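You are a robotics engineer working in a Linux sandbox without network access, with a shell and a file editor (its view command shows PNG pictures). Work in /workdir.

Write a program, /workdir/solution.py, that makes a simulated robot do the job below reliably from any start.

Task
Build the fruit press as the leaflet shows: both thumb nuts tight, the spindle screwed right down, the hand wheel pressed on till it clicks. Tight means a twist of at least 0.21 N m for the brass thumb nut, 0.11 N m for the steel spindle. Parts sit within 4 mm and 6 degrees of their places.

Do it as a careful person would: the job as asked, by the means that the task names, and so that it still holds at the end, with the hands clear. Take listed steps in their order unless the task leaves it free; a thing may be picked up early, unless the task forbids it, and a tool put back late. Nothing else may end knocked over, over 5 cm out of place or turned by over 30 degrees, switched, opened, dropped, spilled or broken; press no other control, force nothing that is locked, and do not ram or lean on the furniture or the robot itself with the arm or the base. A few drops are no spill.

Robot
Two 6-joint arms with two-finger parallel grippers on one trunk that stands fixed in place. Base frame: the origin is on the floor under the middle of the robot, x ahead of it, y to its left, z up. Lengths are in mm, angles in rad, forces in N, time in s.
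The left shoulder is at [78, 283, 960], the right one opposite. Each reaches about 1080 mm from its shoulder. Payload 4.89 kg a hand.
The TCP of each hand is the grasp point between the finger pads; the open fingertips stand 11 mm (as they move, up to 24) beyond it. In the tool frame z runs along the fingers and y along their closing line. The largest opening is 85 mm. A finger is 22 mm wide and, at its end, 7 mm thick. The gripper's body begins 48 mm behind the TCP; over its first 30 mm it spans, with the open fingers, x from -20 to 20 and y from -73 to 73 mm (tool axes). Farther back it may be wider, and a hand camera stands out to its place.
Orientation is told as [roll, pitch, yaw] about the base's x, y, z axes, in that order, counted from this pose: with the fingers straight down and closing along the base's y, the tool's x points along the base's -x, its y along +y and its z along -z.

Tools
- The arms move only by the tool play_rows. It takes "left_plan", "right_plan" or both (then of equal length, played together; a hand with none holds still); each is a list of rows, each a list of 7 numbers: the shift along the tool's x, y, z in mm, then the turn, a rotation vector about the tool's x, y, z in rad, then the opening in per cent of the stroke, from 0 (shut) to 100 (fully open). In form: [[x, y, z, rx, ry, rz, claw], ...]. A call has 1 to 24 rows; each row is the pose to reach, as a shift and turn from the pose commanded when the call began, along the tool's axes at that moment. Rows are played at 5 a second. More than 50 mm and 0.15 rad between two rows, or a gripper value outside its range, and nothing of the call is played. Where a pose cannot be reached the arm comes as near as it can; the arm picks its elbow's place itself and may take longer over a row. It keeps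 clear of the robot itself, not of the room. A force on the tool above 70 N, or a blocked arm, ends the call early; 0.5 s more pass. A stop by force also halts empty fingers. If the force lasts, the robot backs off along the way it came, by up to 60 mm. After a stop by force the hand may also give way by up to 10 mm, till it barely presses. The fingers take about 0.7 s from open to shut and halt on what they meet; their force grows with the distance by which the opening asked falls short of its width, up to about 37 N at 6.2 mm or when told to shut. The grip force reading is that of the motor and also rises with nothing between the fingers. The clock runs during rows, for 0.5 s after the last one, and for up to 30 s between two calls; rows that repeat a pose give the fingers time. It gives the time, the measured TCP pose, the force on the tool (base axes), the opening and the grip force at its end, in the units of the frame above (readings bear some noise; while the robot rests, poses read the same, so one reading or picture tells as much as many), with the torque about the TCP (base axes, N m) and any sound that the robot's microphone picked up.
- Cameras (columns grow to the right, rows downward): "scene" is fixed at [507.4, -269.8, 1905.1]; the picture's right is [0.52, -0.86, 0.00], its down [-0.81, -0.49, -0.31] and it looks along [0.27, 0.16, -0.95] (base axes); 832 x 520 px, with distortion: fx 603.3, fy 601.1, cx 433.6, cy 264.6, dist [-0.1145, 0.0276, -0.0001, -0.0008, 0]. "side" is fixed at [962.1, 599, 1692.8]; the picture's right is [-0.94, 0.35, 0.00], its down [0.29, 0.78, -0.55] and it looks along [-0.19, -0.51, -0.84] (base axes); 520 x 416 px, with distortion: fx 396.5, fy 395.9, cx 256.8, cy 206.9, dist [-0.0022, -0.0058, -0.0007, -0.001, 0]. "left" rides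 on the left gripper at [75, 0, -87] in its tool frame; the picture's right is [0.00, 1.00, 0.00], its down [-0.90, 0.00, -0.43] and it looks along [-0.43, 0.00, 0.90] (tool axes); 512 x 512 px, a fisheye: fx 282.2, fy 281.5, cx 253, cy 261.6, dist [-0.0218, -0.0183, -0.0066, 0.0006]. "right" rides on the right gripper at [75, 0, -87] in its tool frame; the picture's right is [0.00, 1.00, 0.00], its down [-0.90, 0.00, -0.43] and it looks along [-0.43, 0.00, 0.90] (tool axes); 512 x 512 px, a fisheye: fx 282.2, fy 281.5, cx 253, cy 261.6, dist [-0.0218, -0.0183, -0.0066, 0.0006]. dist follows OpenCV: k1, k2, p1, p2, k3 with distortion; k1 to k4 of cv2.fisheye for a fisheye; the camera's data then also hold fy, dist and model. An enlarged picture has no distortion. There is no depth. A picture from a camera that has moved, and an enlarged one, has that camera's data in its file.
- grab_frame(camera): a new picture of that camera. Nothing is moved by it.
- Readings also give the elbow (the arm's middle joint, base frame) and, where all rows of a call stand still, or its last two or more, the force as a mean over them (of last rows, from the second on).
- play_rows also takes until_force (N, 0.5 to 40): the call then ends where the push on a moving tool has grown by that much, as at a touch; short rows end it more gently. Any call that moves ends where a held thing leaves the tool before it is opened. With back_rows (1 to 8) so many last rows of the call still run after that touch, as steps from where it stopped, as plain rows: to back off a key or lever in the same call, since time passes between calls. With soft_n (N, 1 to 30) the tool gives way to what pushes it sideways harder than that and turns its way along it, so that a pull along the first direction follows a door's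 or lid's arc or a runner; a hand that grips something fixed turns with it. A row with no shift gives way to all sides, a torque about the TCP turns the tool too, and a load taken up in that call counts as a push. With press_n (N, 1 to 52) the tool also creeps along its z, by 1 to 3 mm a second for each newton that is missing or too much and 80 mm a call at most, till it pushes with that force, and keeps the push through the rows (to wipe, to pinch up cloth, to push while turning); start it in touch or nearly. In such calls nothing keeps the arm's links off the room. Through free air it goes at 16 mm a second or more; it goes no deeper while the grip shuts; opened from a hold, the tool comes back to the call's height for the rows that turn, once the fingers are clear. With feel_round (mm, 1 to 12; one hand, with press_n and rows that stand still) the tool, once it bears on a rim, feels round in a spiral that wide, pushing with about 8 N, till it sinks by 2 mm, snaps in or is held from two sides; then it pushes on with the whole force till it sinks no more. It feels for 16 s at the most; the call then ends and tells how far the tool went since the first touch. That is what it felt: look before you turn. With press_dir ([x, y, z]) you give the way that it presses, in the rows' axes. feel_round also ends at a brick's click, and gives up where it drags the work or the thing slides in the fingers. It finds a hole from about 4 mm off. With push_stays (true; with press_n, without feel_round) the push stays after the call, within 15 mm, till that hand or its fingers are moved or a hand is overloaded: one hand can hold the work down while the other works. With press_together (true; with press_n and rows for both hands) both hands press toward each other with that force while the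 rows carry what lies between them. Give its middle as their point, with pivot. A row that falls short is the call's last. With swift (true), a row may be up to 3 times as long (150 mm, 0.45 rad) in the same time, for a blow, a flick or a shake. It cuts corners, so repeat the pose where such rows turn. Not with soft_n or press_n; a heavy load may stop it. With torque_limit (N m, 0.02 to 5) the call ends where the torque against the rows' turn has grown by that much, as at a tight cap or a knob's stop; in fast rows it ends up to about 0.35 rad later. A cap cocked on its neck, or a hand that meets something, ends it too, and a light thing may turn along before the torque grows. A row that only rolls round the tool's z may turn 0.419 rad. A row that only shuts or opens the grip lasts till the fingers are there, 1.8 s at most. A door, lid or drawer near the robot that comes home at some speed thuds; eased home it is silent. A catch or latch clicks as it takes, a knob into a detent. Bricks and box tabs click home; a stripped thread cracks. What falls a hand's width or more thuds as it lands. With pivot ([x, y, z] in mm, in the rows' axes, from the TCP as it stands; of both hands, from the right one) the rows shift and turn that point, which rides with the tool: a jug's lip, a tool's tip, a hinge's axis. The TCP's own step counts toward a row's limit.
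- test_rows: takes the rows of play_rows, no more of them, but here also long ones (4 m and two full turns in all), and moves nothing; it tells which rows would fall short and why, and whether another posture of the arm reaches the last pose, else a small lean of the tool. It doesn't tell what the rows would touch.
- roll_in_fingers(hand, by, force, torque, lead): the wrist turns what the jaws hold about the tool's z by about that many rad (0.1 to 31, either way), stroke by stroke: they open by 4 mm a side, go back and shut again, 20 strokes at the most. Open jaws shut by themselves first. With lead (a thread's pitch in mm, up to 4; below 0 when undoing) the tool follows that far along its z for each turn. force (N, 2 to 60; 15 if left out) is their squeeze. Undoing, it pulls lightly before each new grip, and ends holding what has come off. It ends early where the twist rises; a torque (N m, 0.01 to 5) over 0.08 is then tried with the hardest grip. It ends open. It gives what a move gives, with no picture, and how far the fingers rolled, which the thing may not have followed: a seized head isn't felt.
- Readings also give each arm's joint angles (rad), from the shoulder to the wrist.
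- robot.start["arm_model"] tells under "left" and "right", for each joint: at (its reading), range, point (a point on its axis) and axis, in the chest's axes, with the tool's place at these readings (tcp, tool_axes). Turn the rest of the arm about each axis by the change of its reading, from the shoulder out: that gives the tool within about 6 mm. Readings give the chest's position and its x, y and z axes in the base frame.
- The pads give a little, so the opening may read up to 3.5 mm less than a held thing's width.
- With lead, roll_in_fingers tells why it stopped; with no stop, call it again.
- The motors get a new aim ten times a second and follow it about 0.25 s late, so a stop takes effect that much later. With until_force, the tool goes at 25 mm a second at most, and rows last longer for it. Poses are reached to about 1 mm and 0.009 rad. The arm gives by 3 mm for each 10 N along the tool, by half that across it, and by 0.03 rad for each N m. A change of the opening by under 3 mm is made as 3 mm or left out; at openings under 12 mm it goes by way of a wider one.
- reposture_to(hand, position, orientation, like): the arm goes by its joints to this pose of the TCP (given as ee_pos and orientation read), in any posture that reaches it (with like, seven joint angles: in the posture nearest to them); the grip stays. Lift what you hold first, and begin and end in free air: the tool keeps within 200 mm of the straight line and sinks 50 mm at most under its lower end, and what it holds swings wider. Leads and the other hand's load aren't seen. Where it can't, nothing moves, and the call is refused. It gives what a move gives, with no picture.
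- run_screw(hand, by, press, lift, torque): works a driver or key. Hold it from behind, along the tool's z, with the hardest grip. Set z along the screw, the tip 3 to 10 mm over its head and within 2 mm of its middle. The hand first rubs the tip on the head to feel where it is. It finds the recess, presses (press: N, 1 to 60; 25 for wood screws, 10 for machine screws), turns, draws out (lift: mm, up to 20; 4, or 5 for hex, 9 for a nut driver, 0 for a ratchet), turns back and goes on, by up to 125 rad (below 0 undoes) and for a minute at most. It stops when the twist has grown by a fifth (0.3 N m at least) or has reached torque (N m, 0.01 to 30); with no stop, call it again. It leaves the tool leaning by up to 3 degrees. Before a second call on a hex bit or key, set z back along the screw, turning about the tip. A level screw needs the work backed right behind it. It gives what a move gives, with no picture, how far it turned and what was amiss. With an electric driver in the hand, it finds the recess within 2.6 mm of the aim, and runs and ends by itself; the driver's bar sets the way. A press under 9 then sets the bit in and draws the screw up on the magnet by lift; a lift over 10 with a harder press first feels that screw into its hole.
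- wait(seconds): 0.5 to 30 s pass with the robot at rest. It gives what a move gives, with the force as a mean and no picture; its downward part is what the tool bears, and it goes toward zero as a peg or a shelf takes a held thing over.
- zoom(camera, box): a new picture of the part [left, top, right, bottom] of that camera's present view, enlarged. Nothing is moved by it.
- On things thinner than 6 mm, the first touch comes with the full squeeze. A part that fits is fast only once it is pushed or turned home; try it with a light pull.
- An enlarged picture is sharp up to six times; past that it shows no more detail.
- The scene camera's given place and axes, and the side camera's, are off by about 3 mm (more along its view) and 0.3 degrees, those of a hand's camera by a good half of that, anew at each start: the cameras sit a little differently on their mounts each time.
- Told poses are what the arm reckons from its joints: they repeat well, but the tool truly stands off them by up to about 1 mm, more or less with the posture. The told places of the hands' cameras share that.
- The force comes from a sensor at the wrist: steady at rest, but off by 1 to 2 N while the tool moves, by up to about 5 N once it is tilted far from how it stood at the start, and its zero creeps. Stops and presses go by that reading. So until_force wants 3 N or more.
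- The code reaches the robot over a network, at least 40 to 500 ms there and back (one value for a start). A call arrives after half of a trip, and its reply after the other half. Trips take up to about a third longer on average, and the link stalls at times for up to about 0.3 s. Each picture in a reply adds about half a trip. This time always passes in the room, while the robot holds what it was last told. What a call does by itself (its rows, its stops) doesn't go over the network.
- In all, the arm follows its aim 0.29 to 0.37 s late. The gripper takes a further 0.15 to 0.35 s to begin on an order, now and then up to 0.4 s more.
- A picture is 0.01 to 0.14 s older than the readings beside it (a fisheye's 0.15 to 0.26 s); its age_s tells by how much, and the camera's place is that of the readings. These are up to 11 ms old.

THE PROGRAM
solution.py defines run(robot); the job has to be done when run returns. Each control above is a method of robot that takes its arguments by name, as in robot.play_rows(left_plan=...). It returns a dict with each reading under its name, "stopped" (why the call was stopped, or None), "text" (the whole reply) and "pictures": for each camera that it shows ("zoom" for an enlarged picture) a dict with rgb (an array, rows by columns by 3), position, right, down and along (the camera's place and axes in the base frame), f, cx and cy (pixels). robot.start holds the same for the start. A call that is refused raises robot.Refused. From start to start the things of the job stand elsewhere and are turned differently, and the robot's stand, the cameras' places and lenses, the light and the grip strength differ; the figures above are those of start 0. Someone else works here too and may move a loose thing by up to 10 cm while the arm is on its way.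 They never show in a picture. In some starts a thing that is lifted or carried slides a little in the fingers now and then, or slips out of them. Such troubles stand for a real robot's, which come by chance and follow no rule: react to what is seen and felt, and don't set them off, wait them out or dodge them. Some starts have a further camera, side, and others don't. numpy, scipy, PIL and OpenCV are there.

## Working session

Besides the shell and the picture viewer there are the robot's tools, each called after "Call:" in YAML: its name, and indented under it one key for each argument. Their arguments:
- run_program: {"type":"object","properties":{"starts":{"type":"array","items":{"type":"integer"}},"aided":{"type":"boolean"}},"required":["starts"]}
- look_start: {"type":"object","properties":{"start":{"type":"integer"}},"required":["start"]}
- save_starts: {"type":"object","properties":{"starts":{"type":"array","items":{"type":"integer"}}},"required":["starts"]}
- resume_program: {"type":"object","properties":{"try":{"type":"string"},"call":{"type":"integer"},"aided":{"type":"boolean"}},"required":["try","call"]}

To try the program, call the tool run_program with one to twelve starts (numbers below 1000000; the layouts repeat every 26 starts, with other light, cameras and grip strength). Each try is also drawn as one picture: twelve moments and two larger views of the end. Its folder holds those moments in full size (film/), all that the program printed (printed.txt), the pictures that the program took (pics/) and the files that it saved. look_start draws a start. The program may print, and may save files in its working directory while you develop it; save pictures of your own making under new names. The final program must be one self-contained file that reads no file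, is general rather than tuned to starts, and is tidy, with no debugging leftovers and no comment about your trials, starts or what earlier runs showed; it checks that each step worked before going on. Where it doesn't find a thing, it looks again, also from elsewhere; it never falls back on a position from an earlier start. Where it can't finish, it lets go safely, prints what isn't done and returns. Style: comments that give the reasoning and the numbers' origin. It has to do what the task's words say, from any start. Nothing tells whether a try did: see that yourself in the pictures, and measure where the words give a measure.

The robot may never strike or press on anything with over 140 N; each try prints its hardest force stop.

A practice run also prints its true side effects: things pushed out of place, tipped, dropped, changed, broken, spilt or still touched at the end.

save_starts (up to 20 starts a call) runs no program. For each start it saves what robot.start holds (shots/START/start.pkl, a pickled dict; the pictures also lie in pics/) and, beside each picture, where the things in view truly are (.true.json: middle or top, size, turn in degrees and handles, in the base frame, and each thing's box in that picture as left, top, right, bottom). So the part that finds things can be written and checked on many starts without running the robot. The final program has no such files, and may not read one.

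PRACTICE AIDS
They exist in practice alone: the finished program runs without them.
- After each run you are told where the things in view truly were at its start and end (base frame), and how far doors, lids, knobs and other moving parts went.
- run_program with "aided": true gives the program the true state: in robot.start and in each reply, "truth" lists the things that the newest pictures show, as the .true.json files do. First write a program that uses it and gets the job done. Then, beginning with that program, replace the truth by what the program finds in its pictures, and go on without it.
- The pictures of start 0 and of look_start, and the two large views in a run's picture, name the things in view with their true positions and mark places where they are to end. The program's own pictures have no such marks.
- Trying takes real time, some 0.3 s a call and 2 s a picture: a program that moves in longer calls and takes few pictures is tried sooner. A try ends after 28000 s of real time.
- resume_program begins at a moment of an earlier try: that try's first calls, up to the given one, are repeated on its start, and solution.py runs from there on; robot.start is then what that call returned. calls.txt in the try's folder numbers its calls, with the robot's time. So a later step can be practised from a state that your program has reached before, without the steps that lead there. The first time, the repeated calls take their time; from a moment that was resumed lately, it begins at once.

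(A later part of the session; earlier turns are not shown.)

Call:
run_program:
  starts: [147,148,149,144,165,166,167,168,169,170,171,172]
  aided: true

```text
start 147: the program ran to its end; ended at 1974 s after 637 calls; force stops 0; side effects: none; picture: runs/029_start147/film.png
truly, at the start (base frame, mm): green press pan middle [845.0, -45.0, 839.0], turned -94.0 degrees; slotted basket ring middle [912.0, -261.0, 748.0], turned 12.0 degrees; oak stave middle [792.0, 248.0, 795.0], turned -1.0 degrees; oak stave middle [791.0, 206.0, 795.0], turned -1.0 degrees; oak stave middle [791.0, 164.0, 795.0], turned -1.0 degrees; oak stave middle [790.0, 122.0, 795.0], turned -1.0 degrees; oak stave middle [882.0, 276.0, 795.0], turned 4.0 degrees; oak stave middle [884.0, 234.0, 795.0], turned 4.0 degrees; oak stave middle [887.0, 192.0, 795.0], turned 4.0 degrees; oak stave middle [889.0, 150.0, 795.0], turned 4.0 degrees; steel top hoop middle [919.0, -498.0, 747.0], turned -61.0 degrees; press plate middle [769.0, -251.0, 792.0], turned -92.0 degrees; green cross bar middle [714.0, 212.0, 750.0], turned 85.0 degrees; brass thumb nut middle [680.0, -156.0, 747.0], turned 166.0 degrees; brass thumb nut middle [682.0, -59.0, 747.0], turned -47.0 degrees; steel spindle middle [703.0, -354.0, 779.0], turned -85.0 degrees
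truly, at the end (base frame, mm): green press pan middle [803.0, -31.0, 839.0], turned -91.0 degrees; slotted basket ring middle [814.0, -31.0, 784.0], turned 89.0 degrees; oak stave middle [780.0, 5.0, 826.0], turned -136.0 degrees; oak stave middle [778.0, -65.0, 826.0], turned -46.0 degrees; oak stave middle [848.0, -68.0, 826.0], turned 44.0 degrees; oak stave middle [765.0, -30.0, 826.0], turned 89.0 degrees; oak stave middle [816.0, 19.0, 826.0], turned -1.0 degrees; oak stave middle [850.0, 4.0, 826.0], turned -46.0 degrees; oak stave middle [865.0, -32.0, 826.0], turned -91.0 degrees; oak stave middle [813.0, -81.0, 826.0], turned -1.0 degrees; steel top hoop middle [814.0, -31.0, 870.0], turned -18.0 degrees; press plate middle [815.0, -31.0, 834.0], turned -78.0 degrees; green cross bar middle [814.0, -32.0, 915.0], turned 89.0 degrees; brass thumb nut middle [816.0, 54.0, 930.0], turned 150.0 degrees; brass thumb nut middle [812.0, -116.0, 930.0], turned -119.0 degrees; steel spindle middle [814.0, -32.0, 921.0], turned 160.0 degrees
Taking stock: the fingers shut to 0 mm on the nut.
Taking stock: the stave slipped out of the fingers.
Taking stock: the stave does not show where it should be.
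Taking stock: the stave slipped out of the fingers.
Taking stock: the left arm was stopped on its way: stopped in row 4 (left hand): the force on the tool changed by as much as was asked; the commanded pose now lies on the row's line, as far along as the tool got.
Taking stock: no hand could get round the bar.
Taking stock: the spindle slipped out of the fingers.
Taking stock: the wheel slipped out of the fingers.

start 148: the program ran to its end; ended at 1508 s after 510 calls; force stops 0; side effects: none; picture: runs/029_start148/film.png
truly, at the start (base frame, mm): green press pan middle [827.0, -39.0, 839.0], turned -94.0 degrees; slotted basket ring middle [834.0, -288.0, 748.0], turned -83.0 degrees; oak stave middle [768.0, 260.0, 795.0], turned 1.0 degrees; oak stave middle [769.0, 218.0, 795.0], turned 1.0 degrees; oak stave middle [770.0, 176.0, 795.0], turned 1.0 degrees; oak stave middle [771.0, 134.0, 795.0], turned 1.0 degrees; oak stave middle [889.0, 254.0, 795.0], turned 10.0 degrees; oak stave middle [897.0, 212.0, 795.0], turned 10.0 degrees; oak stave middle [905.0, 171.0, 795.0], turned 10.0 degrees; oak stave middle [912.0, 130.0, 795.0], turned 10.0 degrees; steel top hoop middle [800.0, -510.0, 747.0], turned -1.0 degrees; press plate middle [705.0, -210.0, 792.0], turned -90.0 degrees; green cross bar middle [715.0, 342.0, 750.0], turned -179.0 degrees; brass thumb nut middle [607.0, -161.0, 747.0], turned 150.0 degrees; brass thumb nut middle [661.0, 46.0, 747.0], turned -5.0 degrees; steel spindle middle [722.0, -305.0, 779.0], turned -94.0 degrees
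truly, at the end (base frame, mm): green press pan middle [786.0, -50.0, 839.0], turned -91.0 degrees; slotted basket ring middle [797.0, -50.0, 784.0], turned -2.0 degrees; oak stave middle [761.0, -85.0, 826.0], turned -47.0 degrees; oak stave middle [748.0, -48.0, 826.0], turned -92.0 degrees; oak stave middle [799.0, 0.0, 826.0], turned -1.0 degrees; oak stave middle [832.0, -86.0, 826.0], turned 43.0 degrees; oak stave middle [763.0, -14.0, 826.0], turned 43.0 degrees; oak stave middle [834.0, -16.0, 826.0], turned -47.0 degrees; oak stave middle [848.0, -51.0, 826.0], turned -92.0 degrees; oak stave middle [796.0, -100.0, 826.0], turned -2.0 degrees; steel top hoop middle [797.0, -51.0, 870.0], turned 56.0 degrees; press plate middle [798.0, -51.0, 834.0], turned -81.0 degrees; green cross bar middle [797.0, -50.0, 915.0], turned -91.0 degrees; brass thumb nut middle [799.0, 35.0, 930.0], turned 152.0 degrees; brass thumb nut middle [795.0, -135.0, 930.0], turned -32.0 degrees; steel spindle middle [797.0, -50.0, 921.0], turned -43.0 degrees
Taking stock: the stave slipped out of the fingers.
Taking stock: the hoop slipped out of the fingers.
Taking stock: the spindle slipped out of the fingers.
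Taking stock: the right arm was stopped on its way: stopped in row 6 (right hand): the held thing left the tool; the commanded pose is now the measured one.

start 149: the program ran to its end; ended at 1626 s after 539 calls; force stops 0; side effects: none; picture: runs/029_start149/film.png
truly, at the start (base frame, mm): green press pan middle [777.0, -105.0, 839.0], turned -93.0 degrees; slotted basket ring middle [854.0, -312.0, 748.0], turned -157.0 degrees; oak stave middle [745.0, 203.0, 795.0], turned 2.0 degrees; oak stave middle [746.0, 161.0, 795.0], turned 2.0 degrees; oak stave middle [747.0, 119.0, 795.0], turned 2.0 degrees; oak stave middle [749.0, 77.0, 795.0], turned 2.0 degrees; oak stave middle [879.0, 205.0, 795.0], turned 24.0 degrees; oak stave middle [896.0, 167.0, 795.0], turned 24.0 degrees; oak stave middle [913.0, 128.0, 795.0], turned 24.0 degrees; oak stave middle [930.0, 90.0, 795.0], turned 24.0 degrees; steel top hoop middle [897.0, -485.0, 747.0], turned 179.0 degrees; press plate middle [706.0, -278.0, 792.0], turned -90.0 degrees; green cross bar middle [665.0, 150.0, 750.0], turned -99.0 degrees; brass thumb nut middle [621.0, -429.0, 747.0], turned 161.0 degrees; brass thumb nut middle [657.0, -368.0, 747.0], turned -49.0 degrees; steel spindle middle [756.0, -447.0, 753.0], turned -84.0 degrees
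truly, at the end (base frame, mm): green press pan middle [776.0, -105.0, 839.0], turned -93.0 degrees; slotted basket ring middle [788.0, -106.0, 784.0], turned -92.0 degrees; oak stave middle [751.0, -140.0, 826.0], turned -47.0 degrees; oak stave middle [737.0, -104.0, 826.0], turned -92.0 degrees; oak stave middle [789.0, -56.0, 826.0], turned -2.0 degrees; oak stave middle [822.0, -142.0, 826.0], turned 43.0 degrees; oak stave middle [754.0, -69.0, 826.0], turned 43.0 degrees; oak stave middle [824.0, -71.0, 826.0], turned 133.0 degrees; oak stave middle [837.0, -107.0, 826.0], turned -92.0 degrees; oak stave middle [786.0, -155.0, 826.0], turned -2.0 degrees; steel top hoop middle [788.0, -106.0, 870.0], turned -121.0 degrees; press plate middle [788.0, -107.0, 834.0], turned -77.0 degrees; green cross bar middle [787.0, -106.0, 915.0], turned -93.0 degrees; brass thumb nut middle [791.0, -21.0, 930.0], turned 164.0 degrees; brass thumb nut middle [783.0, -190.0, 930.0], turned -69.0 degrees; steel spindle middle [787.0, -106.0, 921.0], turned -54.0 degrees
Taking stock: the ring slipped out of the fingers.
Taking stock: the right arm was stopped on its way: stopped in row 6 (right hand): the force on the tool changed by as much as was asked; the commanded pose now lies on the row's line, as far along as the tool got.
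Taking stock: the stave slipped out of the fingers.
Taking stock: the stave slipped out of the fingers.
Taking stock: the hoop slipped out of the fingers.

start 144: the program ran to its end; ended at 1163 s after 387 calls; force stops 0; side effects: none; picture: runs/029_start144/film.png
truly, at the start (base frame, mm): green press pan middle [856.0, 2.0, 839.0], turned -93.0 degrees; slotted basket ring middle [900.0, -210.0, 748.0], turned -80.0 degrees; oak stave middle [815.0, 283.0, 795.0], turned 0.0 degrees; oak stave middle [815.0, 241.0, 795.0], turned 0.0 degrees; oak stave middle [815.0, 199.0, 795.0], turned 0.0 degrees; oak stave middle [815.0, 157.0, 795.0], turned 0.0 degrees; oak stave middle [906.0, 293.0, 795.0], turned -7.0 degrees; oak stave middle [901.0, 251.0, 795.0], turned -7.0 degrees; oak stave middle [896.0, 210.0, 795.0], turned -7.0 degrees; oak stave middle [891.0, 168.0, 795.0], turned -7.0 degrees; steel top hoop middle [876.0, -402.0, 747.0], turned 100.0 degrees; press plate middle [773.0, -189.0, 792.0], turned -86.0 degrees; green cross bar middle [717.0, 294.0, 750.0], turned 98.0 degrees; brass thumb nut middle [688.0, -166.0, 747.0], turned 71.0 degrees; brass thumb nut middle [698.0, -68.0, 747.0], turned -99.0 degrees; steel spindle middle [706.0, -321.0, 753.0], turned -175.0 degrees
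truly, at the end (base frame, mm): green press pan middle [757.0, 4.0, 839.0], turned -92.0 degrees; slotted basket ring middle [768.0, 3.0, 784.0], turned -1.0 degrees; oak stave middle [718.0, 4.0, 826.0], turned -91.0 degrees; oak stave middle [734.0, 39.0, 826.0], turned 44.0 degrees; oak stave middle [769.0, 53.0, 826.0], turned -1.0 degrees; oak stave middle [733.0, 244.0, 744.0], turned -179.0 degrees; oak stave middle [767.0, -47.0, 826.0], turned 179.0 degrees; oak stave middle [803.0, -33.0, 826.0], turned 44.0 degrees; oak stave middle [818.0, 3.0, 826.0], turned -91.0 degrees; oak stave middle [804.0, 38.0, 826.0], turned -46.0 degrees; steel top hoop middle [876.0, -402.0, 747.0], turned 100.0 degrees; press plate middle [773.0, -189.0, 792.0], turned -86.0 degrees; green cross bar middle [690.0, 291.0, 750.0], turned 90.0 degrees; brass thumb nut middle [688.0, -166.0, 747.0], turned 71.0 degrees; brass thumb nut middle [690.0, 132.0, 747.0], turned -85.0 degrees; steel spindle middle [706.0, -321.0, 753.0], turned -175.0 degrees
Taking stock: the stave slipped out of the fingers.
Taking stock: the left arm was stopped on its way: stopped in row 13 (left hand): the held thing left the tool; the commanded pose is now the measured one.
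Taking stock: the stave slipped out of the fingers.
Taking stock: no hand could get round the stave.
Taking stock: no hand could get round the stave.
Taking stock: no hand could get round the stave.
Taking stock: the stave does not lie where it seemed to.
Taking stock: the stave does not lie where it seemed to.
Taking stock: the stave does not lie where it seemed to.
Taking stock: the stave does not lie where it seemed to.
Taking stock: the stave does not lie where it seemed to.
Not finished: the stave does not lie where it seemed to. Still to fit: stave, hoop, plate, bar, nut, nut, spindle, wheel.

start 165: the program ran to its end; ended at 2444 s after 785 calls; force stops 0; side effects: none; picture: runs/029_start165/film.png
truly, at the start (base frame, mm): green press pan middle [775.0, -68.0, 839.0], turned -91.0 degrees; slotted basket ring middle [847.0, -256.0, 748.0], turned -82.0 degrees; oak stave middle [755.0, 289.0, 795.0], turned 6.0 degrees; oak stave middle [760.0, 247.0, 795.0], turned 6.0 degrees; oak stave middle [764.0, 206.0, 795.0], turned 6.0 degrees; oak stave middle [768.0, 164.0, 795.0], turned 6.0 degrees; oak stave middle [921.0, 255.0, 795.0], turned -7.0 degrees; oak stave middle [915.0, 213.0, 795.0], turned -7.0 degrees; oak stave middle [910.0, 171.0, 795.0], turned -7.0 degrees; oak stave middle [905.0, 130.0, 795.0], turned -7.0 degrees; steel top hoop middle [832.0, -513.0, 747.0], turned -110.0 degrees; press plate middle [714.0, -235.0, 792.0], turned -93.0 degrees; green cross bar middle [633.0, 212.0, 750.0], turned -85.0 degrees; brass thumb nut middle [619.0, -222.0, 747.0], turned 134.0 degrees; brass thumb nut middle [618.0, -127.0, 747.0], turned 46.0 degrees; steel spindle middle [821.0, -385.0, 753.0], turned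 -121.0 degrees
truly, at the end (base frame, mm): green press pan middle [775.0, -68.0, 839.0], turned -91.0 degrees; slotted basket ring middle [787.0, -68.0, 784.0], turned -45.0 degrees; oak stave middle [737.0, -69.0, 826.0], turned -90.0 degrees; oak stave middle [752.0, -104.0, 826.0], turned 135.0 degrees; oak stave middle [822.0, -104.0, 826.0], turned 45.0 degrees; oak stave middle [822.0, -33.0, 826.0], turned -45.0 degrees; oak stave middle [786.0, -118.0, 826.0], turned 0.0 degrees; oak stave middle [837.0, -69.0, 826.0], turned -90.0 degrees; oak stave middle [787.0, -19.0, 826.0], turned 0.0 degrees; oak stave middle [751.0, -32.0, 826.0], turned 45.0 degrees; steel top hoop middle [787.0, -69.0, 870.0], turned -50.0 degrees; press plate middle [787.0, -69.0, 834.0], turned -78.0 degrees; green cross bar middle [786.0, -67.0, 915.0], turned -90.0 degrees; brass thumb nut middle [785.0, -153.0, 930.0], turned 127.0 degrees; brass thumb nut middle [787.0, 17.0, 930.0], turned 26.0 degrees; steel spindle middle [786.0, -67.0, 921.0], turned -41.0 degrees
Taking stock: the right arm was stopped on its way: stopped in row 7 (right hand): the held thing left the tool; the commanded pose is now the measured one.
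Taking stock: the stave slipped out of the fingers.
Taking stock: the left arm was stopped on its way: stopped in row 3 (left hand): the held thing left the tool; the commanded pose is now the measured one.
Taking stock: no hand can bring the stave to its place.
Taking stock: the stave slipped out of the fingers.
Taking stock: no hand could get round the stave.
Taking stock: no hand could get round the stave.
Taking stock: the bar slipped out of the fingers.
Taking stock: the wheel slipped out of the fingers.
Taking stock: the right arm was stopped on its way: stopped in row 4 (right hand): the held thing left the tool; the commanded pose is now the measured one.

start 166: the program ran to its end; ended at 1462 s after 462 calls; force stops 0; side effects: none; picture: runs/029_start166/film.png
truly, at the start (base frame, mm): green press pan middle [845.0, -4.0, 839.0], turned -88.0 degrees; slotted basket ring middle [927.0, -190.0, 748.0], turned -88.0 degrees; oak stave middle [801.0, 282.0, 795.0], turned -1.0 degrees; oak stave middle [801.0, 240.0, 795.0], turned -1.0 degrees; oak stave middle [800.0, 198.0, 795.0], turned -1.0 degrees; oak stave middle [800.0, 156.0, 795.0], turned -1.0 degrees; oak stave middle [920.0, 324.0, 795.0], turned -9.0 degrees; oak stave middle [913.0, 283.0, 795.0], turned -9.0 degrees; oak stave middle [906.0, 241.0, 795.0], turned -9.0 degrees; oak stave middle [899.0, 200.0, 795.0], turned -9.0 degrees; steel top hoop middle [908.0, -433.0, 747.0], turned -169.0 degrees; press plate middle [790.0, -176.0, 792.0], turned -86.0 degrees; green cross bar middle [707.0, 256.0, 750.0], turned 109.0 degrees; brass thumb nut middle [683.0, -196.0, 747.0], turned 121.0 degrees; brass thumb nut middle [677.0, -116.0, 747.0], turned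 -49.0 degrees; steel spindle middle [814.0, -287.0, 779.0], turned -73.0 degrees
truly, at the end (base frame, mm): green press pan middle [760.0, -3.0, 839.0], turned -88.0 degrees; slotted basket ring middle [771.0, -3.0, 784.0], turned -42.0 degrees; oak stave middle [769.0, 46.0, 826.0], turned 3.0 degrees; oak stave middle [734.0, 31.0, 826.0], turned 48.0 degrees; oak stave middle [721.0, -6.0, 826.0], turned -87.0 degrees; oak stave middle [737.0, -41.0, 826.0], turned -42.0 degrees; oak stave middle [774.0, -53.0, 826.0], turned 3.0 degrees; oak stave middle [808.0, -36.0, 826.0], turned 48.0 degrees; oak stave middle [820.0, -1.0, 826.0], turned -87.0 degrees; oak stave middle [804.0, 33.0, 826.0], turned -42.0 degrees; steel top hoop middle [770.0, -3.0, 870.0], turned -123.0 degrees; press plate middle [770.0, -2.0, 834.0], turned -84.0 degrees; green cross bar middle [771.0, -2.0, 915.0], turned 91.0 degrees; brass thumb nut middle [774.0, -88.0, 930.0], turned 96.0 degrees; brass thumb nut middle [768.0, 82.0, 930.0], turned -118.0 degrees; steel spindle middle [771.0, -2.0, 921.0], turned -52.0 degrees
Taking stock: the stave slipped out of the fingers.
Taking stock: the stave slipped out of the fingers.
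Taking stock: the hoop slipped out of the fingers.
Taking stock: the wheel slipped out of the fingers.

start 167: the program ran to its end; ended at 1961 s after 638 calls; force stops 0; side effects: none; picture: runs/029_start167/film.png
truly, at the start (base frame, mm): green press pan middle [781.0, -53.0, 839.0], turned -87.0 degrees; slotted basket ring middle [861.0, -266.0, 748.0], turned -75.0 degrees; oak stave middle [760.0, 234.0, 795.0], turned -4.0 degrees; oak stave middle [757.0, 192.0, 795.0], turned -4.0 degrees; oak stave middle [754.0, 150.0, 795.0], turned -4.0 degrees; oak stave middle [751.0, 108.0, 795.0], turned -4.0 degrees; oak stave middle [905.0, 245.0, 795.0], turned 21.0 degrees; oak stave middle [920.0, 206.0, 795.0], turned 21.0 degrees; oak stave middle [935.0, 167.0, 795.0], turned 21.0 degrees; oak stave middle [950.0, 128.0, 795.0], turned 21.0 degrees; steel top hoop middle [864.0, -447.0, 747.0], turned -112.0 degrees; press plate middle [698.0, -223.0, 792.0], turned -98.0 degrees; green cross bar middle [670.0, 186.0, 750.0], turned -79.0 degrees; brass thumb nut middle [656.0, -317.0, 747.0], turned -95.0 degrees; brass thumb nut middle [617.0, -165.0, 747.0], turned 105.0 degrees; steel spindle middle [719.0, -329.0, 779.0], turned -85.0 degrees
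truly, at the end (base frame, mm): green press pan middle [781.0, -53.0, 839.0], turned -87.0 degrees; slotted basket ring middle [792.0, -52.0, 784.0], turned 3.0 degrees; oak stave middle [755.0, -19.0, 826.0], turned -132.0 degrees; oak stave middle [829.0, -85.0, 826.0], turned -132.0 degrees; oak stave middle [742.0, -55.0, 826.0], turned -87.0 degrees; oak stave middle [759.0, -89.0, 826.0], turned -42.0 degrees; oak stave middle [790.0, -3.0, 826.0], turned 3.0 degrees; oak stave middle [826.0, -15.0, 826.0], turned -42.0 degrees; oak stave middle [795.0, -102.0, 826.0], turned 3.0 degrees; oak stave middle [842.0, -49.0, 826.0], turned -87.0 degrees; steel top hoop middle [792.0, -52.0, 870.0], turned -50.0 degrees; press plate middle [791.0, -53.0, 834.0], turned -76.0 degrees; green cross bar middle [792.0, -53.0, 915.0], turned -87.0 degrees; brass thumb nut middle [796.0, -137.0, 930.0], turned -104.0 degrees; brass thumb nut middle [788.0, 33.0, 930.0], turned 102.0 degrees; steel spindle middle [792.0, -53.0, 921.0], turned -4.0 degrees
Taking stock: the stave slipped out of the fingers.
Taking stock: the left arm was stopped on its way: stopped in row 6 (left hand): the held thing left the tool; the commanded pose is now the measured one.
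Taking stock: the left arm was stopped on its way: stopped in row 5 (left hand): the held thing left the tool; the commanded pose is now the measured one.
Taking stock: the stave slipped out of the fingers.
Taking stock: the hoop slipped out of the fingers.
Taking stock: the stave sits 6.1 mm off its place.
Taking stock: the fingers shut to 0 mm on the stave.
Taking stock: no hand could get round the plate.
Taking stock: the spindle slipped out of the fingers.

start 168: the program ran to its end; ended at 1641 s after 502 calls; force stops 0; side effects: none; picture: runs/029_start168/film.png
truly, at the start (base frame, mm): green press pan middle [854.0, -14.0, 839.0], turned -88.0 degrees; slotted basket ring middle [892.0, -215.0, 748.0], turned -81.0 degrees; oak stave middle [779.0, 298.0, 795.0], turned -8.0 degrees; oak stave middle [773.0, 256.0, 795.0], turned -8.0 degrees; oak stave middle [767.0, 215.0, 795.0], turned -8.0 degrees; oak stave middle [761.0, 173.0, 795.0], turned -8.0 degrees; oak stave middle [882.0, 278.0, 795.0], turned 33.0 degrees; oak stave middle [905.0, 243.0, 795.0], turned 33.0 degrees; oak stave middle [928.0, 208.0, 795.0], turned 33.0 degrees; oak stave middle [951.0, 173.0, 795.0], turned 33.0 degrees; steel top hoop middle [903.0, -486.0, 747.0], turned 95.0 degrees; press plate middle [760.0, -197.0, 792.0], turned -92.0 degrees; green cross bar middle [673.0, 222.0, 750.0], turned -83.0 degrees; brass thumb nut middle [670.0, -318.0, 747.0], turned -13.0 degrees; brass thumb nut middle [679.0, -264.0, 747.0], turned 44.0 degrees; steel spindle middle [766.0, -299.0, 779.0], turned -87.0 degrees
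truly, at the end (base frame, mm): green press pan middle [739.0, -14.0, 839.0], turned -87.0 degrees; slotted basket ring middle [750.0, -14.0, 784.0], turned 48.0 degrees; oak stave middle [747.0, 35.0, 826.0], turned 3.0 degrees; oak stave middle [713.0, 19.0, 826.0], turned 48.0 degrees; oak stave middle [700.0, -17.0, 826.0], turned -87.0 degrees; oak stave middle [717.0, -52.0, 826.0], turned -42.0 degrees; oak stave middle [783.0, 23.0, 826.0], turned -42.0 degrees; oak stave middle [799.0, -11.0, 826.0], turned -87.0 degrees; oak stave middle [787.0, -48.0, 826.0], turned -132.0 degrees; oak stave middle [753.0, -65.0, 826.0], turned 3.0 degrees; steel top hoop middle [750.0, -14.0, 870.0], turned 144.0 degrees; press plate middle [751.0, -14.0, 834.0], turned -89.0 degrees; green cross bar middle [750.0, -14.0, 915.0], turned -88.0 degrees; brass thumb nut middle [746.0, 71.0, 930.0], turned -4.0 degrees; brass thumb nut middle [754.0, -99.0, 930.0], turned 35.0 degrees; steel spindle middle [750.0, -14.0, 921.0], turned -26.0 degrees
Taking stock: the fingers shut to 0 mm on the ring.
Taking stock: the stave slipped out of the fingers.
Taking stock: the stave slipped out of the fingers.
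Taking stock: the spindle slipped out of the fingers.
Taking stock: the wheel slipped out of the fingers.

start 169: the program ran to its end; ended at 830 s after 383 calls; force stops 0; side effects: none; picture: runs/029_start169/film.png
truly, at the start (base frame, mm): green press pan middle [794.0, 43.0, 839.0], turned -90.0 degrees; slotted basket ring middle [863.0, -176.0, 748.0], turned -71.0 degrees; oak stave middle [748.0, 348.0, 795.0], turned 4.0 degrees; oak stave middle [751.0, 307.0, 795.0], turned 4.0 degrees; oak stave middle [754.0, 265.0, 795.0], turned 4.0 degrees; oak stave middle [758.0, 223.0, 795.0], turned 4.0 degrees; oak stave middle [840.0, 321.0, 795.0], turned 7.0 degrees; oak stave middle [845.0, 279.0, 795.0], turned 7.0 degrees; oak stave middle [850.0, 237.0, 795.0], turned 7.0 degrees; oak stave middle [855.0, 196.0, 795.0], turned 7.0 degrees; steel top hoop middle [872.0, -352.0, 747.0], turned -111.0 degrees; press plate middle [638.0, -164.0, 792.0], turned 173.0 degrees; green cross bar middle [655.0, 277.0, 750.0], turned -81.0 degrees; brass thumb nut middle [719.0, -150.0, 747.0], turned -10.0 degrees; brass thumb nut middle [633.0, -78.0, 747.0], turned 54.0 degrees; steel spindle middle [726.0, -243.0, 779.0], turned -95.0 degrees
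truly, at the end (base frame, mm): green press pan middle [740.0, 30.0, 839.0], turned -92.0 degrees; slotted basket ring middle [751.0, 30.0, 784.0], turned -1.0 degrees; oak stave middle [717.0, 66.0, 826.0], turned -136.0 degrees; oak stave middle [687.0, 318.0, 744.0], turned 16.0 degrees; oak stave middle [752.0, 80.0, 826.0], turned -1.0 degrees; oak stave middle [787.0, 64.0, 826.0], turned -46.0 degrees; oak stave middle [801.0, 28.0, 826.0], turned -91.0 degrees; oak stave middle [903.0, 205.0, 759.0], turned 71.0 degrees; oak stave middle [786.0, -6.0, 826.0], turned 44.0 degrees; oak stave middle [750.0, -20.0, 826.0], turned -1.0 degrees; steel top hoop middle [872.0, -352.0, 747.0], turned -111.0 degrees; press plate middle [638.0, -164.0, 792.0], turned 173.0 degrees; green cross bar middle [655.0, 277.0, 750.0], turned -81.0 degrees; brass thumb nut middle [719.0, -150.0, 747.0], turned -10.0 degrees; brass thumb nut middle [633.0, -78.0, 747.0], turned 54.0 degrees; steel spindle middle [726.0, -243.0, 779.0], turned -95.0 degrees
Taking stock: the stave slipped out of the fingers.
Taking stock: the stave slipped out of the fingers.
Taking stock: no hand could get round the stave.
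Taking stock: the stave does not show where it should be.
Taking stock: the stave does not show where it should be.
Taking stock: the stave does not show where it should be.
Taking stock: the stave does not show where it should be.
Taking stock: the stave does not show where it should be.
Taking stock: the stave does not show where it should be.
Not finished: the stave does not show where it should be. Still to fit: stave, stave, hoop, plate, bar, nut, nut, spindle, wheel.

start 170: the program ran to its end; ended at 1177 s after 510 calls; force stops 0; side effects: none; picture: runs/029_start170/film.png
truly, at the start (base frame, mm): green press pan middle [856.0, 2.0, 839.0], turned -93.0 degrees; slotted basket ring middle [900.0, -210.0, 748.0], turned -80.0 degrees; oak stave middle [815.0, 283.0, 795.0], turned 0.0 degrees; oak stave middle [815.0, 241.0, 795.0], turned 0.0 degrees; oak stave middle [815.0, 199.0, 795.0], turned 0.0 degrees; oak stave middle [815.0, 157.0, 795.0], turned 0.0 degrees; oak stave middle [906.0, 293.0, 795.0], turned -7.0 degrees; oak stave middle [901.0, 251.0, 795.0], turned -7.0 degrees; oak stave middle [896.0, 210.0, 795.0], turned -7.0 degrees; oak stave middle [891.0, 168.0, 795.0], turned -7.0 degrees; steel top hoop middle [876.0, -402.0, 747.0], turned 100.0 degrees; press plate middle [773.0, -189.0, 792.0], turned -86.0 degrees; green cross bar middle [717.0, 294.0, 750.0], turned 98.0 degrees; brass thumb nut middle [688.0, -166.0, 747.0], turned 71.0 degrees; brass thumb nut middle [698.0, -68.0, 747.0], turned -99.0 degrees; steel spindle middle [706.0, -321.0, 753.0], turned -175.0 degrees
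truly, at the end (base frame, mm): green press pan middle [758.0, 4.0, 839.0], turned -91.0 degrees; slotted basket ring middle [770.0, 3.0, 784.0], turned -1.0 degrees; oak stave middle [804.0, -33.0, 826.0], turned 44.0 degrees; oak stave middle [820.0, 2.0, 826.0], turned 89.0 degrees; oak stave middle [806.0, 38.0, 826.0], turned -46.0 degrees; oak stave middle [736.0, 40.0, 826.0], turned 44.0 degrees; oak stave middle [769.0, -47.0, 826.0], turned 179.0 degrees; oak stave middle [904.0, 266.0, 803.0], turned 173.0 degrees; oak stave middle [903.0, 272.0, 797.0], turned 173.0 degrees; oak stave middle [772.0, 53.0, 826.0], turned -1.0 degrees; steel top hoop middle [876.0, -402.0, 747.0], turned 100.0 degrees; press plate middle [773.0, -189.0, 792.0], turned -86.0 degrees; green cross bar middle [717.0, 294.0, 750.0], turned 98.0 degrees; brass thumb nut middle [688.0, -166.0, 747.0], turned 71.0 degrees; brass thumb nut middle [670.0, 130.0, 747.0], turned -84.0 degrees; steel spindle middle [706.0, -321.0, 753.0], turned -175.0 degrees
Taking stock: the stave slipped out of the fingers.
Taking stock: no hand could get round the stave.
Taking stock: no hand could get round the stave.
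Taking stock: the stave does not show where it should be.
Taking stock: the left arm was stopped on its way: stopped in row 5 (left hand): the force on the tool changed by as much as was asked; the commanded pose now lies on the row's line, as far along as the tool got.
Taking stock: the stave stops 20 mm short of its place.
Taking stock: no hand could get round the stave.
Taking stock: the stave does not show where it should be.
Taking stock: the stave does not show where it should be.
Not finished: the stave does not show where it should be. Still to fit: stave, stave, hoop, plate, bar, nut, nut, spindle, wheel.

start 171: the program ran to its end; ended at 1905 s after 634 calls; force stops 0; side effects: none; picture: runs/029_start171/film.png
truly, at the start (base frame, mm): green press pan middle [1064.0, 63.0, 839.0], turned 92.0 degrees; slotted basket ring middle [964.0, -204.0, 748.0], turned -87.0 degrees; oak stave middle [744.0, 206.0, 795.0], turned -1.0 degrees; oak stave middle [743.0, 164.0, 795.0], turned -1.0 degrees; oak stave middle [743.0, 122.0, 795.0], turned -1.0 degrees; oak stave middle [742.0, 80.0, 795.0], turned -1.0 degrees; oak stave middle [950.0, 357.0, 795.0], turned -7.0 degrees; oak stave middle [945.0, 315.0, 795.0], turned -7.0 degrees; oak stave middle [940.0, 273.0, 795.0], turned -7.0 degrees; oak stave middle [935.0, 232.0, 795.0], turned -7.0 degrees; steel top hoop middle [928.0, -348.0, 747.0], turned -179.0 degrees; press plate middle [817.0, -54.0, 792.0], turned -102.0 degrees; green cross bar middle [907.0, 67.0, 750.0], turned 87.0 degrees; brass thumb nut middle [719.0, -306.0, 747.0], turned -30.0 degrees; brass thumb nut middle [725.0, -154.0, 747.0], turned 130.0 degrees; steel spindle middle [808.0, -164.0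, 753.0], turned -108.0 degrees
truly, at the end (base frame, mm): green press pan middle [825.0, -78.0, 839.0], turned 92.0 degrees; slotted basket ring middle [813.0, -78.0, 784.0], turned -133.0 degrees; oak stave middle [814.0, -128.0, 826.0], turned 2.0 degrees; oak stave middle [849.0, -112.0, 826.0], turned 47.0 degrees; oak stave middle [863.0, -76.0, 826.0], turned 92.0 degrees; oak stave middle [847.0, -41.0, 826.0], turned -43.0 degrees; oak stave middle [811.0, -28.0, 826.0], turned 2.0 degrees; oak stave middle [776.0, -44.0, 826.0], turned 47.0 degrees; oak stave middle [763.0, -79.0, 826.0], turned -88.0 degrees; oak stave middle [780.0, -114.0, 826.0], turned -43.0 degrees; steel top hoop middle [812.0, -78.0, 870.0], turned -176.0 degrees; press plate middle [813.0, -77.0, 834.0], turned -100.0 degrees; green cross bar middle [814.0, -79.0, 915.0], turned 92.0 degrees; brass thumb nut middle [811.0, 7.0, 930.0], turned -37.0 degrees; brass thumb nut middle [817.0, -163.0, 930.0], turned 106.0 degrees; steel spindle middle [814.0, -79.0, 921.0], turned -34.0 degrees
Taking stock: no hand could get round the bar.
Taking stock: no hand could get round the bar.
Taking stock: the stave slipped out of the fingers.
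Taking stock: the bar slipped out of the fingers.
Taking stock: the wheel slipped out of the fingers.

start 172: the program ran to its end; ended at 1721 s after 532 calls; force stops 0; side effects: none; picture: runs/029_start172/film.png
truly, at the start (base frame, mm): green press pan middle [806.0, 50.0, 839.0], turned 175.0 degrees; slotted basket ring middle [874.0, -197.0, 748.0], turned 175.0 degrees; oak stave middle [731.0, 365.0, 795.0], turned -3.0 degrees; oak stave middle [729.0, 323.0, 795.0], turned -3.0 degrees; oak stave middle [727.0, 281.0, 795.0], turned -3.0 degrees; oak stave middle [725.0, 239.0, 795.0], turned -3.0 degrees; oak stave middle [811.0, 359.0, 795.0], turned 10.0 degrees; oak stave middle [818.0, 318.0, 795.0], turned 10.0 degrees; oak stave middle [825.0, 277.0, 795.0], turned 10.0 degrees; oak stave middle [832.0, 235.0, 795.0], turned 10.0 degrees; steel top hoop middle [840.0, -366.0, 747.0], turned -148.0 degrees; press plate middle [722.0, -139.0, 792.0], turned -79.0 degrees; green cross bar middle [934.0, 306.0, 750.0], turned -77.0 degrees; brass thumb nut middle [633.0, -67.0, 747.0], turned 128.0 degrees; brass thumb nut middle [652.0, 40.0, 747.0], turned -13.0 degrees; steel spindle middle [672.0, -236.0, 779.0], turned -68.0 degrees
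truly, at the end (base frame, mm): green press pan middle [753.0, -47.0, 839.0], turned 174.0 degrees; slotted basket ring middle [752.0, -59.0, 784.0], turned 174.0 degrees; oak stave middle [801.0, -64.0, 826.0], turned -96.0 degrees; oak stave middle [790.0, -26.0, 826.0], turned -50.0 degrees; oak stave middle [756.0, -9.0, 826.0], turned -6.0 degrees; oak stave middle [720.0, -20.0, 826.0], turned 40.0 degrees; oak stave middle [784.0, -97.0, 826.0], turned 40.0 degrees; oak stave middle [747.0, -108.0, 826.0], turned -6.0 degrees; oak stave middle [713.0, -91.0, 826.0], turned -51.0 degrees; oak stave middle [702.0, -53.0, 826.0], turned 84.0 degrees; steel top hoop middle [751.0, -59.0, 870.0], turned -139.0 degrees; press plate middle [752.0, -59.0, 834.0], turned 31.0 degrees; green cross bar middle [752.0, -59.0, 915.0], turned -7.0 degrees; brass thumb nut middle [836.0, -68.0, 930.0], turned 92.0 degrees; brass thumb nut middle [667.0, -49.0, 930.0], turned -22.0 degrees; steel spindle middle [752.0, -59.0, 921.0], turned -27.0 degrees
Taking stock: the stave slipped out of the fingers.
Taking stock: the stave slipped out of the fingers.
Taking stock: the hoop slipped out of the fingers.
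Taking stock: the right arm was stopped on its way: stopped in row 8 (right hand): the held thing left the tool; the commanded pose is now the measured one.
Taking stock: the right arm was stopped on its way: stopped in row 9 (right hand): the held thing left the tool; the commanded pose is now the measured one.
Taking stock: the spindle slipped out of the fingers.
```

```bash
cd /workdir; cp -r src src_v6; cat dev/lg4.sh; grep -nE "NUDGE|nudged|TROUBLE|PLAN aside|PULL" runs/029_start171/log.txt | cut -c1-220 | head -20; echo; grep -nE "NUDGE|nudged|TROUBLE|PLAN aside|INJECT" runs/029_start147/log.txt | cut -c1-200; echo;  grep -nE "NUDGE|nudged|TROUBLE|PLAN aside|INJECT" runs/029_start165/log.txt | cut -c1-200
```

```text
#!/bin/bash
# lg4.sh run start from to (call numbers)
f=/workdir/runs/$(printf %03d $1)_start$2/log.txt
awk -v a=$3 -v b=$4 '{n=substr($1,2)+0} n>=a && n<=b' $f | grep -v ' cost \| see [0-9]* ring\|^ \| scene \| find \|lost \[\]' | sed -e 's/stopped in row \([0-9]*\) ([a-z]* hand): the force on the tool changed.*tool got/TOUCH/' -e 's/, /,/g' -e 's/-0\.0\b/0/g' -e 's/\.0\b//g' -e 's/\([0-9][0-9]\)\.[0-9]\([],]\)/\1\2/g' -e 's/ d \[[^]]*\]//' -e 's/TROUBLE the/!!/' -e 's/; the commanded.*//' -e 's/ arm was stopped on its way: stopped in//' | cut -c1-130
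17:#26 PULL 305.57 ([[-30.0, 0.0], [-240.0, -135.0]], ['bar'], 'left', 29)
18:#26 NUDGE bar right [944.4, 10.3, 769.1, -153.1, -59.4, -41.0] [921.5, 35.4, 769.1, -153.1, -59.4, -41.0]
19:#33 nudged None [1.9, -0.5, -1.4]
20:#35 TROUBLE no hand could get round the bar
36:#50 PULL 305.42 ([[-30.0, 0.0], [-240.0, -135.0]], ['bar'], 'left', 29)
37:#50 NUDGE bar right [939.3, 26.9, 769.1, -143.7, -74.4, -38.5] [862.5, 81.1, 769.1, -143.7, -74.4, -38.5]
38:#58 nudged None [0.8, -0.7, -1.8]
39:#60 TROUBLE no hand could get round the bar
55:#75 PULL 305.26 ([[-30.0, 0.0], [-240.0, -135.0]], [], 'left', 29)
59:#84 PULL 252.32 ([[-225.0, -150.0]], ['bar', 'plate', 'nut', 'spindle'], 'right', 29)
61:#84 PLAN aside bar left 0.00 28 [850.1, 231.6, 740.0, -0.0, -0.0, -90.1]
67:#100 PLAN aside plate right 0.00 18 [869.1, -488.4, 740.0, 0.0, 0.0, -15.1]
73:#116 PLAN aside nut right 0.00 29 [729.5, -228.2, 740.0, 0.0, 0.0, -0.1]
81:#133 PLAN aside spindle right -0.79 26 [834.2, -244.1, 746.0, 0.0, 0.0, -74.9]
94:#172 PULL 220.00 ([[-180.0, -120.0]], [], 'right', 19)
98:#187 PULL 2.78 None
144:#282 TROUBLE the stave slipped out of the fingers
183:#298 PLAN aside stave left -0.79 30 [945.8, 223.9, 748.0, 0.0, 0.0, -6.7]
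264:#474 TROUBLE the bar slipped out of the fingers
331:#602 TROUBLE the wheel slipped out of the fingers

17:#14 PLAN aside nut left 0.00 29 [672.1, 60.7, 740.0, 0.0, 0.0, -15.3]
20:#22 TROUBLE the fingers shut to 0 mm on the nut
92:#165 INJECT stave 5
93:#167 TROUBLE the stave slipped out of the fingers
143:#204 PLAN aside stave left -0.52 30 [794.1, 248.6, 748.0, 0.0, 0.0, -1.6]
161:#240 TROUBLE the stave does not show where it should be
193:#266 PLAN aside stave left 0.00 30 [791.5, 247.4, 748.0, 0.0, 0.0, 178.8]
204:#291 INJECT stave 5
205:#293 TROUBLE the stave slipped out of the fingers
235:#308 PLAN aside stave left -1.05 30 [791.5, 266.9, 748.0, 0.0, 0.0, -0.3]
246:#335 TROUBLE the left arm was stopped on its way: stopped in row 4 (left hand): the force on the tool changed by as much as was asked; the commanded pose now lies on the row's line, as far along a
304:#437 NUDGE bar left [705.0, 97.3, 766.8, -121.3, 133.0, 0.0] [713.6, 190.9, 766.8, -121.3, 133.0, 0.0]
305:#444 nudged None [-1.3, -1.5, -0.9]
306:#446 TROUBLE no hand could get round the bar
355:#539 INJECT spindle 5
356:#540 TROUBLE the spindle slipped out of the fingers
371:#552 PLAN aside spindle right 0.52 26 [701.9, -354.3, 746.0, 0.0, 0.0, -11.0]
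395:#605 INJECT wheel 6
396:#607 TROUBLE the wheel slipped out of the fingers

42:#71 TROUBLE the right arm was stopped on its way: stopped in row 7 (right hand): the held thing left the tool; the commanded pose is now the measured one
67:#95 INJECT stave 6
68:#99 TROUBLE the stave slipped out of the fingers
91:#115 PLAN aside stave left 1.05 30 [917.3, 256.0, 748.0, 0.0, 0.0, 173.5]
100:#132 PLAN aside stave left 0.26 8 [920.6, 255.9, 748.0, 0.0, 0.0, -7.0]
109:#148 PLAN aside stave left 0.00 8 [920.4, 254.5, 748.0, 0.0, 0.0, -6.8]
118:#163 PLAN aside stave left 0.00 8 [920.5, 254.7, 748.0, 0.0, 0.0, -6.9]
121:#170 TROUBLE the left arm was stopped on its way: stopped in row 3 (left hand): the held thing left the tool; the commanded pose is now the measured one
144:#185 PLAN aside stave left 0.00 8 [920.5, 254.7, 748.0, 0.0, 0.0, 173.1]
153:#200 PLAN aside stave left 0.26 8 [920.7, 254.2, 748.0, 0.0, 0.0, -6.9]
165:#222 PLAN aside stave left 0.26 8 [921.0, 254.4, 748.0, 0.0, 0.0, 173.0]
177:#244 PLAN aside stave left 0.26 8 [921.1, 254.0, 748.0, 0.0, 0.0, -7.0]
186:#259 PLAN aside stave left 0.26 8 [921.1, 254.6, 748.0, 0.0, 0.0, 172.9]
193:#274 TROUBLE no hand can bring the stave to its place
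257:#394 INJECT stave 6
258:#396 TROUBLE the stave slipped out of the fingers
285:#413 NUDGE stave left [845.8, 151.6, 766.8, 176.9, 33.1, -0.0] [814.1, 139.3, 766.8, 176.9, 33.1, -0.0]
286:#418 nudged None [0.0, 0.0, -0.6]
287:#420 TROUBLE no hand could get round the stave
323:#452 NUDGE stave left [693.4, 138.2, 768.9, -91.9, 139.5, 12.1] [724.6, 124.8, 768.9, -91.9, 139.5, 12.1]
324:#457 nudged None [-0.8, 0.1, -0.2]
325:#459 TROUBLE no hand could get round the stave
353:#474 PLAN aside stave left -1.05 30 [921.6, 254.6, 748.0, 0.0, 0.0, -7.2]
401:#574 INJECT bar 5
402:#575 TROUBLE the bar slipped out of the fingers
453:#668 PLAN aside spindle right -1.26 26 [726.8, -337.5, 746.0, 0.0, 0.0, -74.4]
477:#723 INJECT wheel 4
478:#725 TROUBLE the wheel slipped out of the fingers
491:#746 TROUBLE the right arm was stopped on its way: stopped in row 4 (right hand): the held thing left the tool; the commanded pose is now the measured one
```

```bash
cd /workdir && for s in 144 169 170; do echo == $s; grep -E "NUDGE|nudged|TROUBLE|PLAN aside|INJECT|find stave|lost" runs/029_start$s/log.txt | cut -c1-170 | head -48; done
```

```text
== 144
#15 PLAN aside nut left 0.00 29 [690.2, 132.6, 740.0, 0.0, 0.0, -15.0]
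#84 INJECT stave 5
#86 TROUBLE the stave slipped out of the fingers
#97 find stave [912.2, 328.3, 763.3, 71.6, -8.8, -12.2] 0.53 False 1.00
#97 lost []
#99 find stave [900.9, 250.8, 766.2, 7.1, 123.5, 124.0] 0.78 False 1.00
#99 PLAN aside stave left -0.79 30 [906.5, 295.0, 748.0, 0.0, 0.0, -7.0]
#108 TROUBLE the left arm was stopped on its way: stopped in row 13 (left hand): the held thing left the tool; the commanded pose is now the measured one
#118 find stave [907.6, 298.2, 747.9, -0.3, 4.5, 173.0] 0.70 True 1.00
#118 lost []
#120 find stave [906.7, 293.3, 748.1, 0.5, 8.6, 172.8] 0.82 True 1.00
#193 INJECT stave 6
#195 TROUBLE the stave slipped out of the fingers
#205 find stave [769.6, 249.9, 746.8, 92.2, -0.8, 0.5] 0.68 False 1.00
#205 lost []
#207 find stave [769.2, 154.8, 743.6, 4.0, -121.5, -132.7] 0.72 False 1.00
#207 PLAN aside bar left 0.00 28 [690.1, 292.6, 740.0, 0.0, 0.0, -90.0]
#221 TROUBLE no hand could get round the stave
#230 find stave [769.2, 250.2, 746.9, 93.6, 0.5, 0.7] 0.60 False 1.00
#230 lost []
#267 find stave [769.2, 154.7, 743.5, 2.8, -124.2, -130.1] 0.78 False 1.00
#267 NUDGE stave left [769.5, 142.4, 768.9, 117.8, 120.6, -15.5] [767.3, 236.4, 768.9, 117.8, 120.6, -15.5]
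#272 nudged None [-0.1, 1.0, 0.1]
#274 TROUBLE no hand could get round the stave
#283 find stave [764.8, 337.7, 744.0, 90.0, 0.9, 0.9] 0.57 False 1.00
#283 lost []
#285 find stave [764.7, 337.3, 744.0, 90.0, 1.1, 1.1] 0.72 False 1.00
#285 NUDGE stave left [767.5, 225.8, 766.8, -128.9, 125.7, 0.0] [764.4, 349.8, 766.8, -128.9, 125.7, 0.0]
#290 nudged None [0.3, 0.8, 0.4]
#292 TROUBLE no hand could get round the stave
#301 find stave [731.6, 292.2, 744.0, 90.0, 0.7, 0.7] 0.55 False 1.00
#301 lost []
#303 find stave [693.6, 68.8, 787.5, 4.1, 67.8, 14.0] -0.29 False 0.00
#305 find stave [667.0, 23.2, 797.2, 20.7, 88.1, -10.7] -0.23 False 0.00
#308 find stave [742.5, 54.6, 779.9, -22.7, 69.3, 40.1] -0.34 False 0.00
#308 TROUBLE the stave does not lie where it seemed to
#316 find stave [731.6, 292.2, 744.0, 90.0, 0.6, 0.6] 0.55 False 1.00
#316 lost []
#318 find stave [708.0, 67.8, 777.4, 56.1, 58.0, 72.6] -0.48 False 0.00
#320 find stave [652.3, 1.2, 758.0, 32.6, 47.9, 77.4] -0.26 False 0.02
#323 find stave [746.2, 55.4, 773.8, -26.2, 68.6, 36.1] -0.39 False 0.00
#323 TROUBLE the stave does not lie where it seemed to
#331 find stave [732.9, 291.9, 744.0, 90.0, -0.2, -0.2] 0.59 False 1.00
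#331 lost []
#333 find stave [659.1, 59.1, 753.2, 32.2, 41.7, 102.3] -0.26 False 0.00
#335 find stave [743.9, 63.0, 794.8, 74.1, 61.9, -118.2] -0.13 False 0.00
#338 find stave [745.5, 53.3, 773.8, -26.6, 68.5, 36.6] -0.39 False 0.00
#338 TROUBLE the stave does not lie where it seemed to
== 169
#86 INJECT stave 6
#89 TROUBLE the stave slipped out of the fingers
#103 find stave [881.4, 262.7, 752.1, 41.4, -34.8, -74.5] 0.19 False 0.55
#103 lost ['stave']
#112 find stave [936.1, 195.9, 744.2, 31.5, -99.2, -92.6] 0.42 False 1.00
#112 lost ['stave']
#117 find stave [888.8, 217.6, 752.1, 39.5, -38.3, -82.2] 0.13 False 0.69
#117 lost ['stave']
#122 find stave [731.8, 267.9, 763.3, 12.0, -99.0, -136.3] 0.14 False 0.37
#122 lost ['stave']
#128 find stave [854.7, 196.1, 748.0, -9.2, -0.6, 6.9] -0.38 True 0.0
#128 lost ['stave']
#133 find stave [591.9, -548.3, 740.0, 0.0, 0.0, 0.0] -0.19 False 0.00
#133 lost ['stave']
#191 INJECT stave 6
#193 TROUBLE the stave slipped out of the fingers
#206 find stave [747.1, 349.0, 747.9, 0.1, -0.0, 4.6] 0.71 True 1.00
#206 find stave [672.7, 347.4, 744.0, 89.2, 14.1, 14.1] 0.60 False 1.00
#206 lost []
#208 find stave [747.7, 348.5, 748.0, 0.1, -0.1, 4.8] 0.74 True 1.00
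#228 find stave [674.5, 346.1, 744.0, 89.4, 12.6, 12.6] 0.64 False 1.00
#228 NUDGE stave left [695.1, 234.6, 768.9, 1.5, -165.0, 0.2] [692.3, 388.6, 768.9, 1.5, -165.0, 0.2]
#232 nudged stopped in row 8 (left hand): the force on the tool changed by as much as was asked; the commanded pose now lies on the row's line, as far along as the tool g
#234 TROUBLE no hand could get round the stave
#245 find stave [657.9, 359.2, 755.0, 53.6, 77.9, -53.6] 0.54 False 1.00
#245 lost []
#247 TROUBLE the stave does not show where it should be
#258 find stave [852.6, 301.8, 773.8, 57.1, 55.1, -78.6] 0.14 False 0.50
#258 lost ['stave']
#267 find stave [814.9, 172.2, 740.0, 0.0, 0.0, 2.0] 0.47 False 0.56
#267 lost []
#269 TROUBLE the stave does not show where it should be
#280 find stave [945.5, 189.4, 744.7, 45.0, -70.6, -90.1] 0.15 False 0.01
#280 lost ['stave']
#289 find stave [814.9, 172.5, 740.0, 0.0, 0.0, 2.2] 0.48 False 0.58
#289 lost []
#292 TROUBLE the stave does not show where it should be
#304 find stave [855.3, 299.5, 773.5, 59.0, 47.7, -72.8] 0.17 False 0.55
#304 lost ['stave']
#313 find stave [814.9, 172.2, 740.0, 0.0, 0.0, 1.9] 0.47 False 0.57
#313 lost []
#315 TROUBLE the stave does not show where it should be
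#326 find stave [945.4, 189.4, 744.8, 45.1, -70.5, -90.3] 0.14 False 0.01
#326 lost ['stave']
#335 find stave [814.9, 172.3, 740.0, 0.0, 0.0, 2.0] 0.47 False 0.57
#335 lost []
#337 TROUBLE the stave does not show where it should be
#348 find stave [945.3, 189.3, 745.0, 45.0, -70.5, -90.3] 0.15 False 0.01
== 170
#18 PLAN aside nut left 0.00 29 [669.5, 129.7, 740.0, 0.0, 0.0, -15.1]
#87 INJECT stave 5
#89 TROUBLE the stave slipped out of the fingers
#103 find stave [882.8, 261.9, 759.5, 2.8, 6.7, 174.3] 0.29 False 0.78
#103 lost ['stave']
#112 find stave [903.9, 249.8, 747.7, -0.4, -15.3, 172.3] 0.47 True 0.375
#112 lost []
#114 find stave [893.6, 232.5, 763.0, -1.9, -28.5, 170.6] 0.60 False 1.00
#116 find stave [893.2, 233.3, 756.4, -0.8, -17.9, 171.4] 0.49 False 1.00
#119 find stave [887.8, 254.3, 762.7, -3.2, -36.9, 168.3] 0.12 False 0.13
#119 TROUBLE no hand could get round the stave
#130 find stave [898.9, 251.0, 762.0, -3.6, -35.0, 169.3] 0.35 False 0.27
#130 lost []
#219 TROUBLE no hand could get round the stave
#230 find stave [895.9, 209.6, 760.5, -5.6, -16.0, 171.9] 0.73 False 1.00
#230 lost []
#230 PLAN aside stave left -0.26 30 [890.4, 168.4, 748.0, 0.0, 0.0, 172.9]
#233 TROUBLE the stave does not show where it should be
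#245 find stave [895.9, 209.6, 760.5, -5.6, -16.0, 171.9] 0.72 False 1.00
#245 lost []
#245 PLAN aside stave left 0.00 30 [890.4, 168.4, 748.0, 0.0, 0.0, 172.9]
#250 TROUBLE the left arm was stopped on its way: stopped in row 5 (left hand): the force on the tool changed by as much as was asked; the commanded pose now lies on the 
#264 find stave [893.2, 208.9, 760.6, -3.5, -16.1, 173.6] 0.74 False 1.00
#264 lost []
#264 PLAN aside stave left 0.00 30 [890.4, 168.4, 748.0, 0.0, 0.0, 172.9]
#339 TROUBLE the stave stops 20 mm short of its place
#417 find stave [900.6, 240.7, 762.8, 2.4, 49.0, 166.8] 0.51 False 1.00
#417 lost []
#417 TROUBLE no hand could get round the stave
#428 find stave [893.3, 205.8, 767.6, -25.3, -66.9, 161.7] 0.43 False 0.80
#428 lost ['stave']
#437 find stave [867.1, 132.5, 740.0, 0.0, 0.0, -2.4] 0.42 False 0.68
#437 lost ['stave']
#442 find stave [825.0, 241.1, 760.9, 30.9, 1.6, -3.9] 0.06849399 False 0.011812918
#442 lost ['stave']
#447 find stave [888.2, 163.7, 759.8, -1.4, 40.5, 164.7] 0.18 False 0.25
#447 lost ['stave']
#453 find stave [898.6, 242.3, 748.0, -0.7, -13.9, 173.4] -0.38 True 0.0
#453 lost ['stave']
#458 find stave [645.4, -600.0, 740.0, 0.0, 0.0, -0.3] -0.16 False 0.00
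#458 lost ['stave']
#461 find stave [900.1, 240.0, 762.9, -2.4, 43.9, 167.4] 0.65 False 1.00
#461 PLAN aside stave left -0.26 30 [898.6, 242.3, 748.0, 0.0, 0.0, -6.0]
#463 TROUBLE the stave does not show where it should be
#475 find stave [900.3, 240.7, 763.1, 2.2, 49.0, 166.5] 0.57 False 1.00
#475 find stave [893.3, 205.8, 767.6, -25.5, -66.9, 161.9] 0.43 False 0.80
#475 lost ['stave']
#484 find stave [867.0, 132.6, 740.0, 0.0, 0.0, -2.2] 0.43 False 0.71
```

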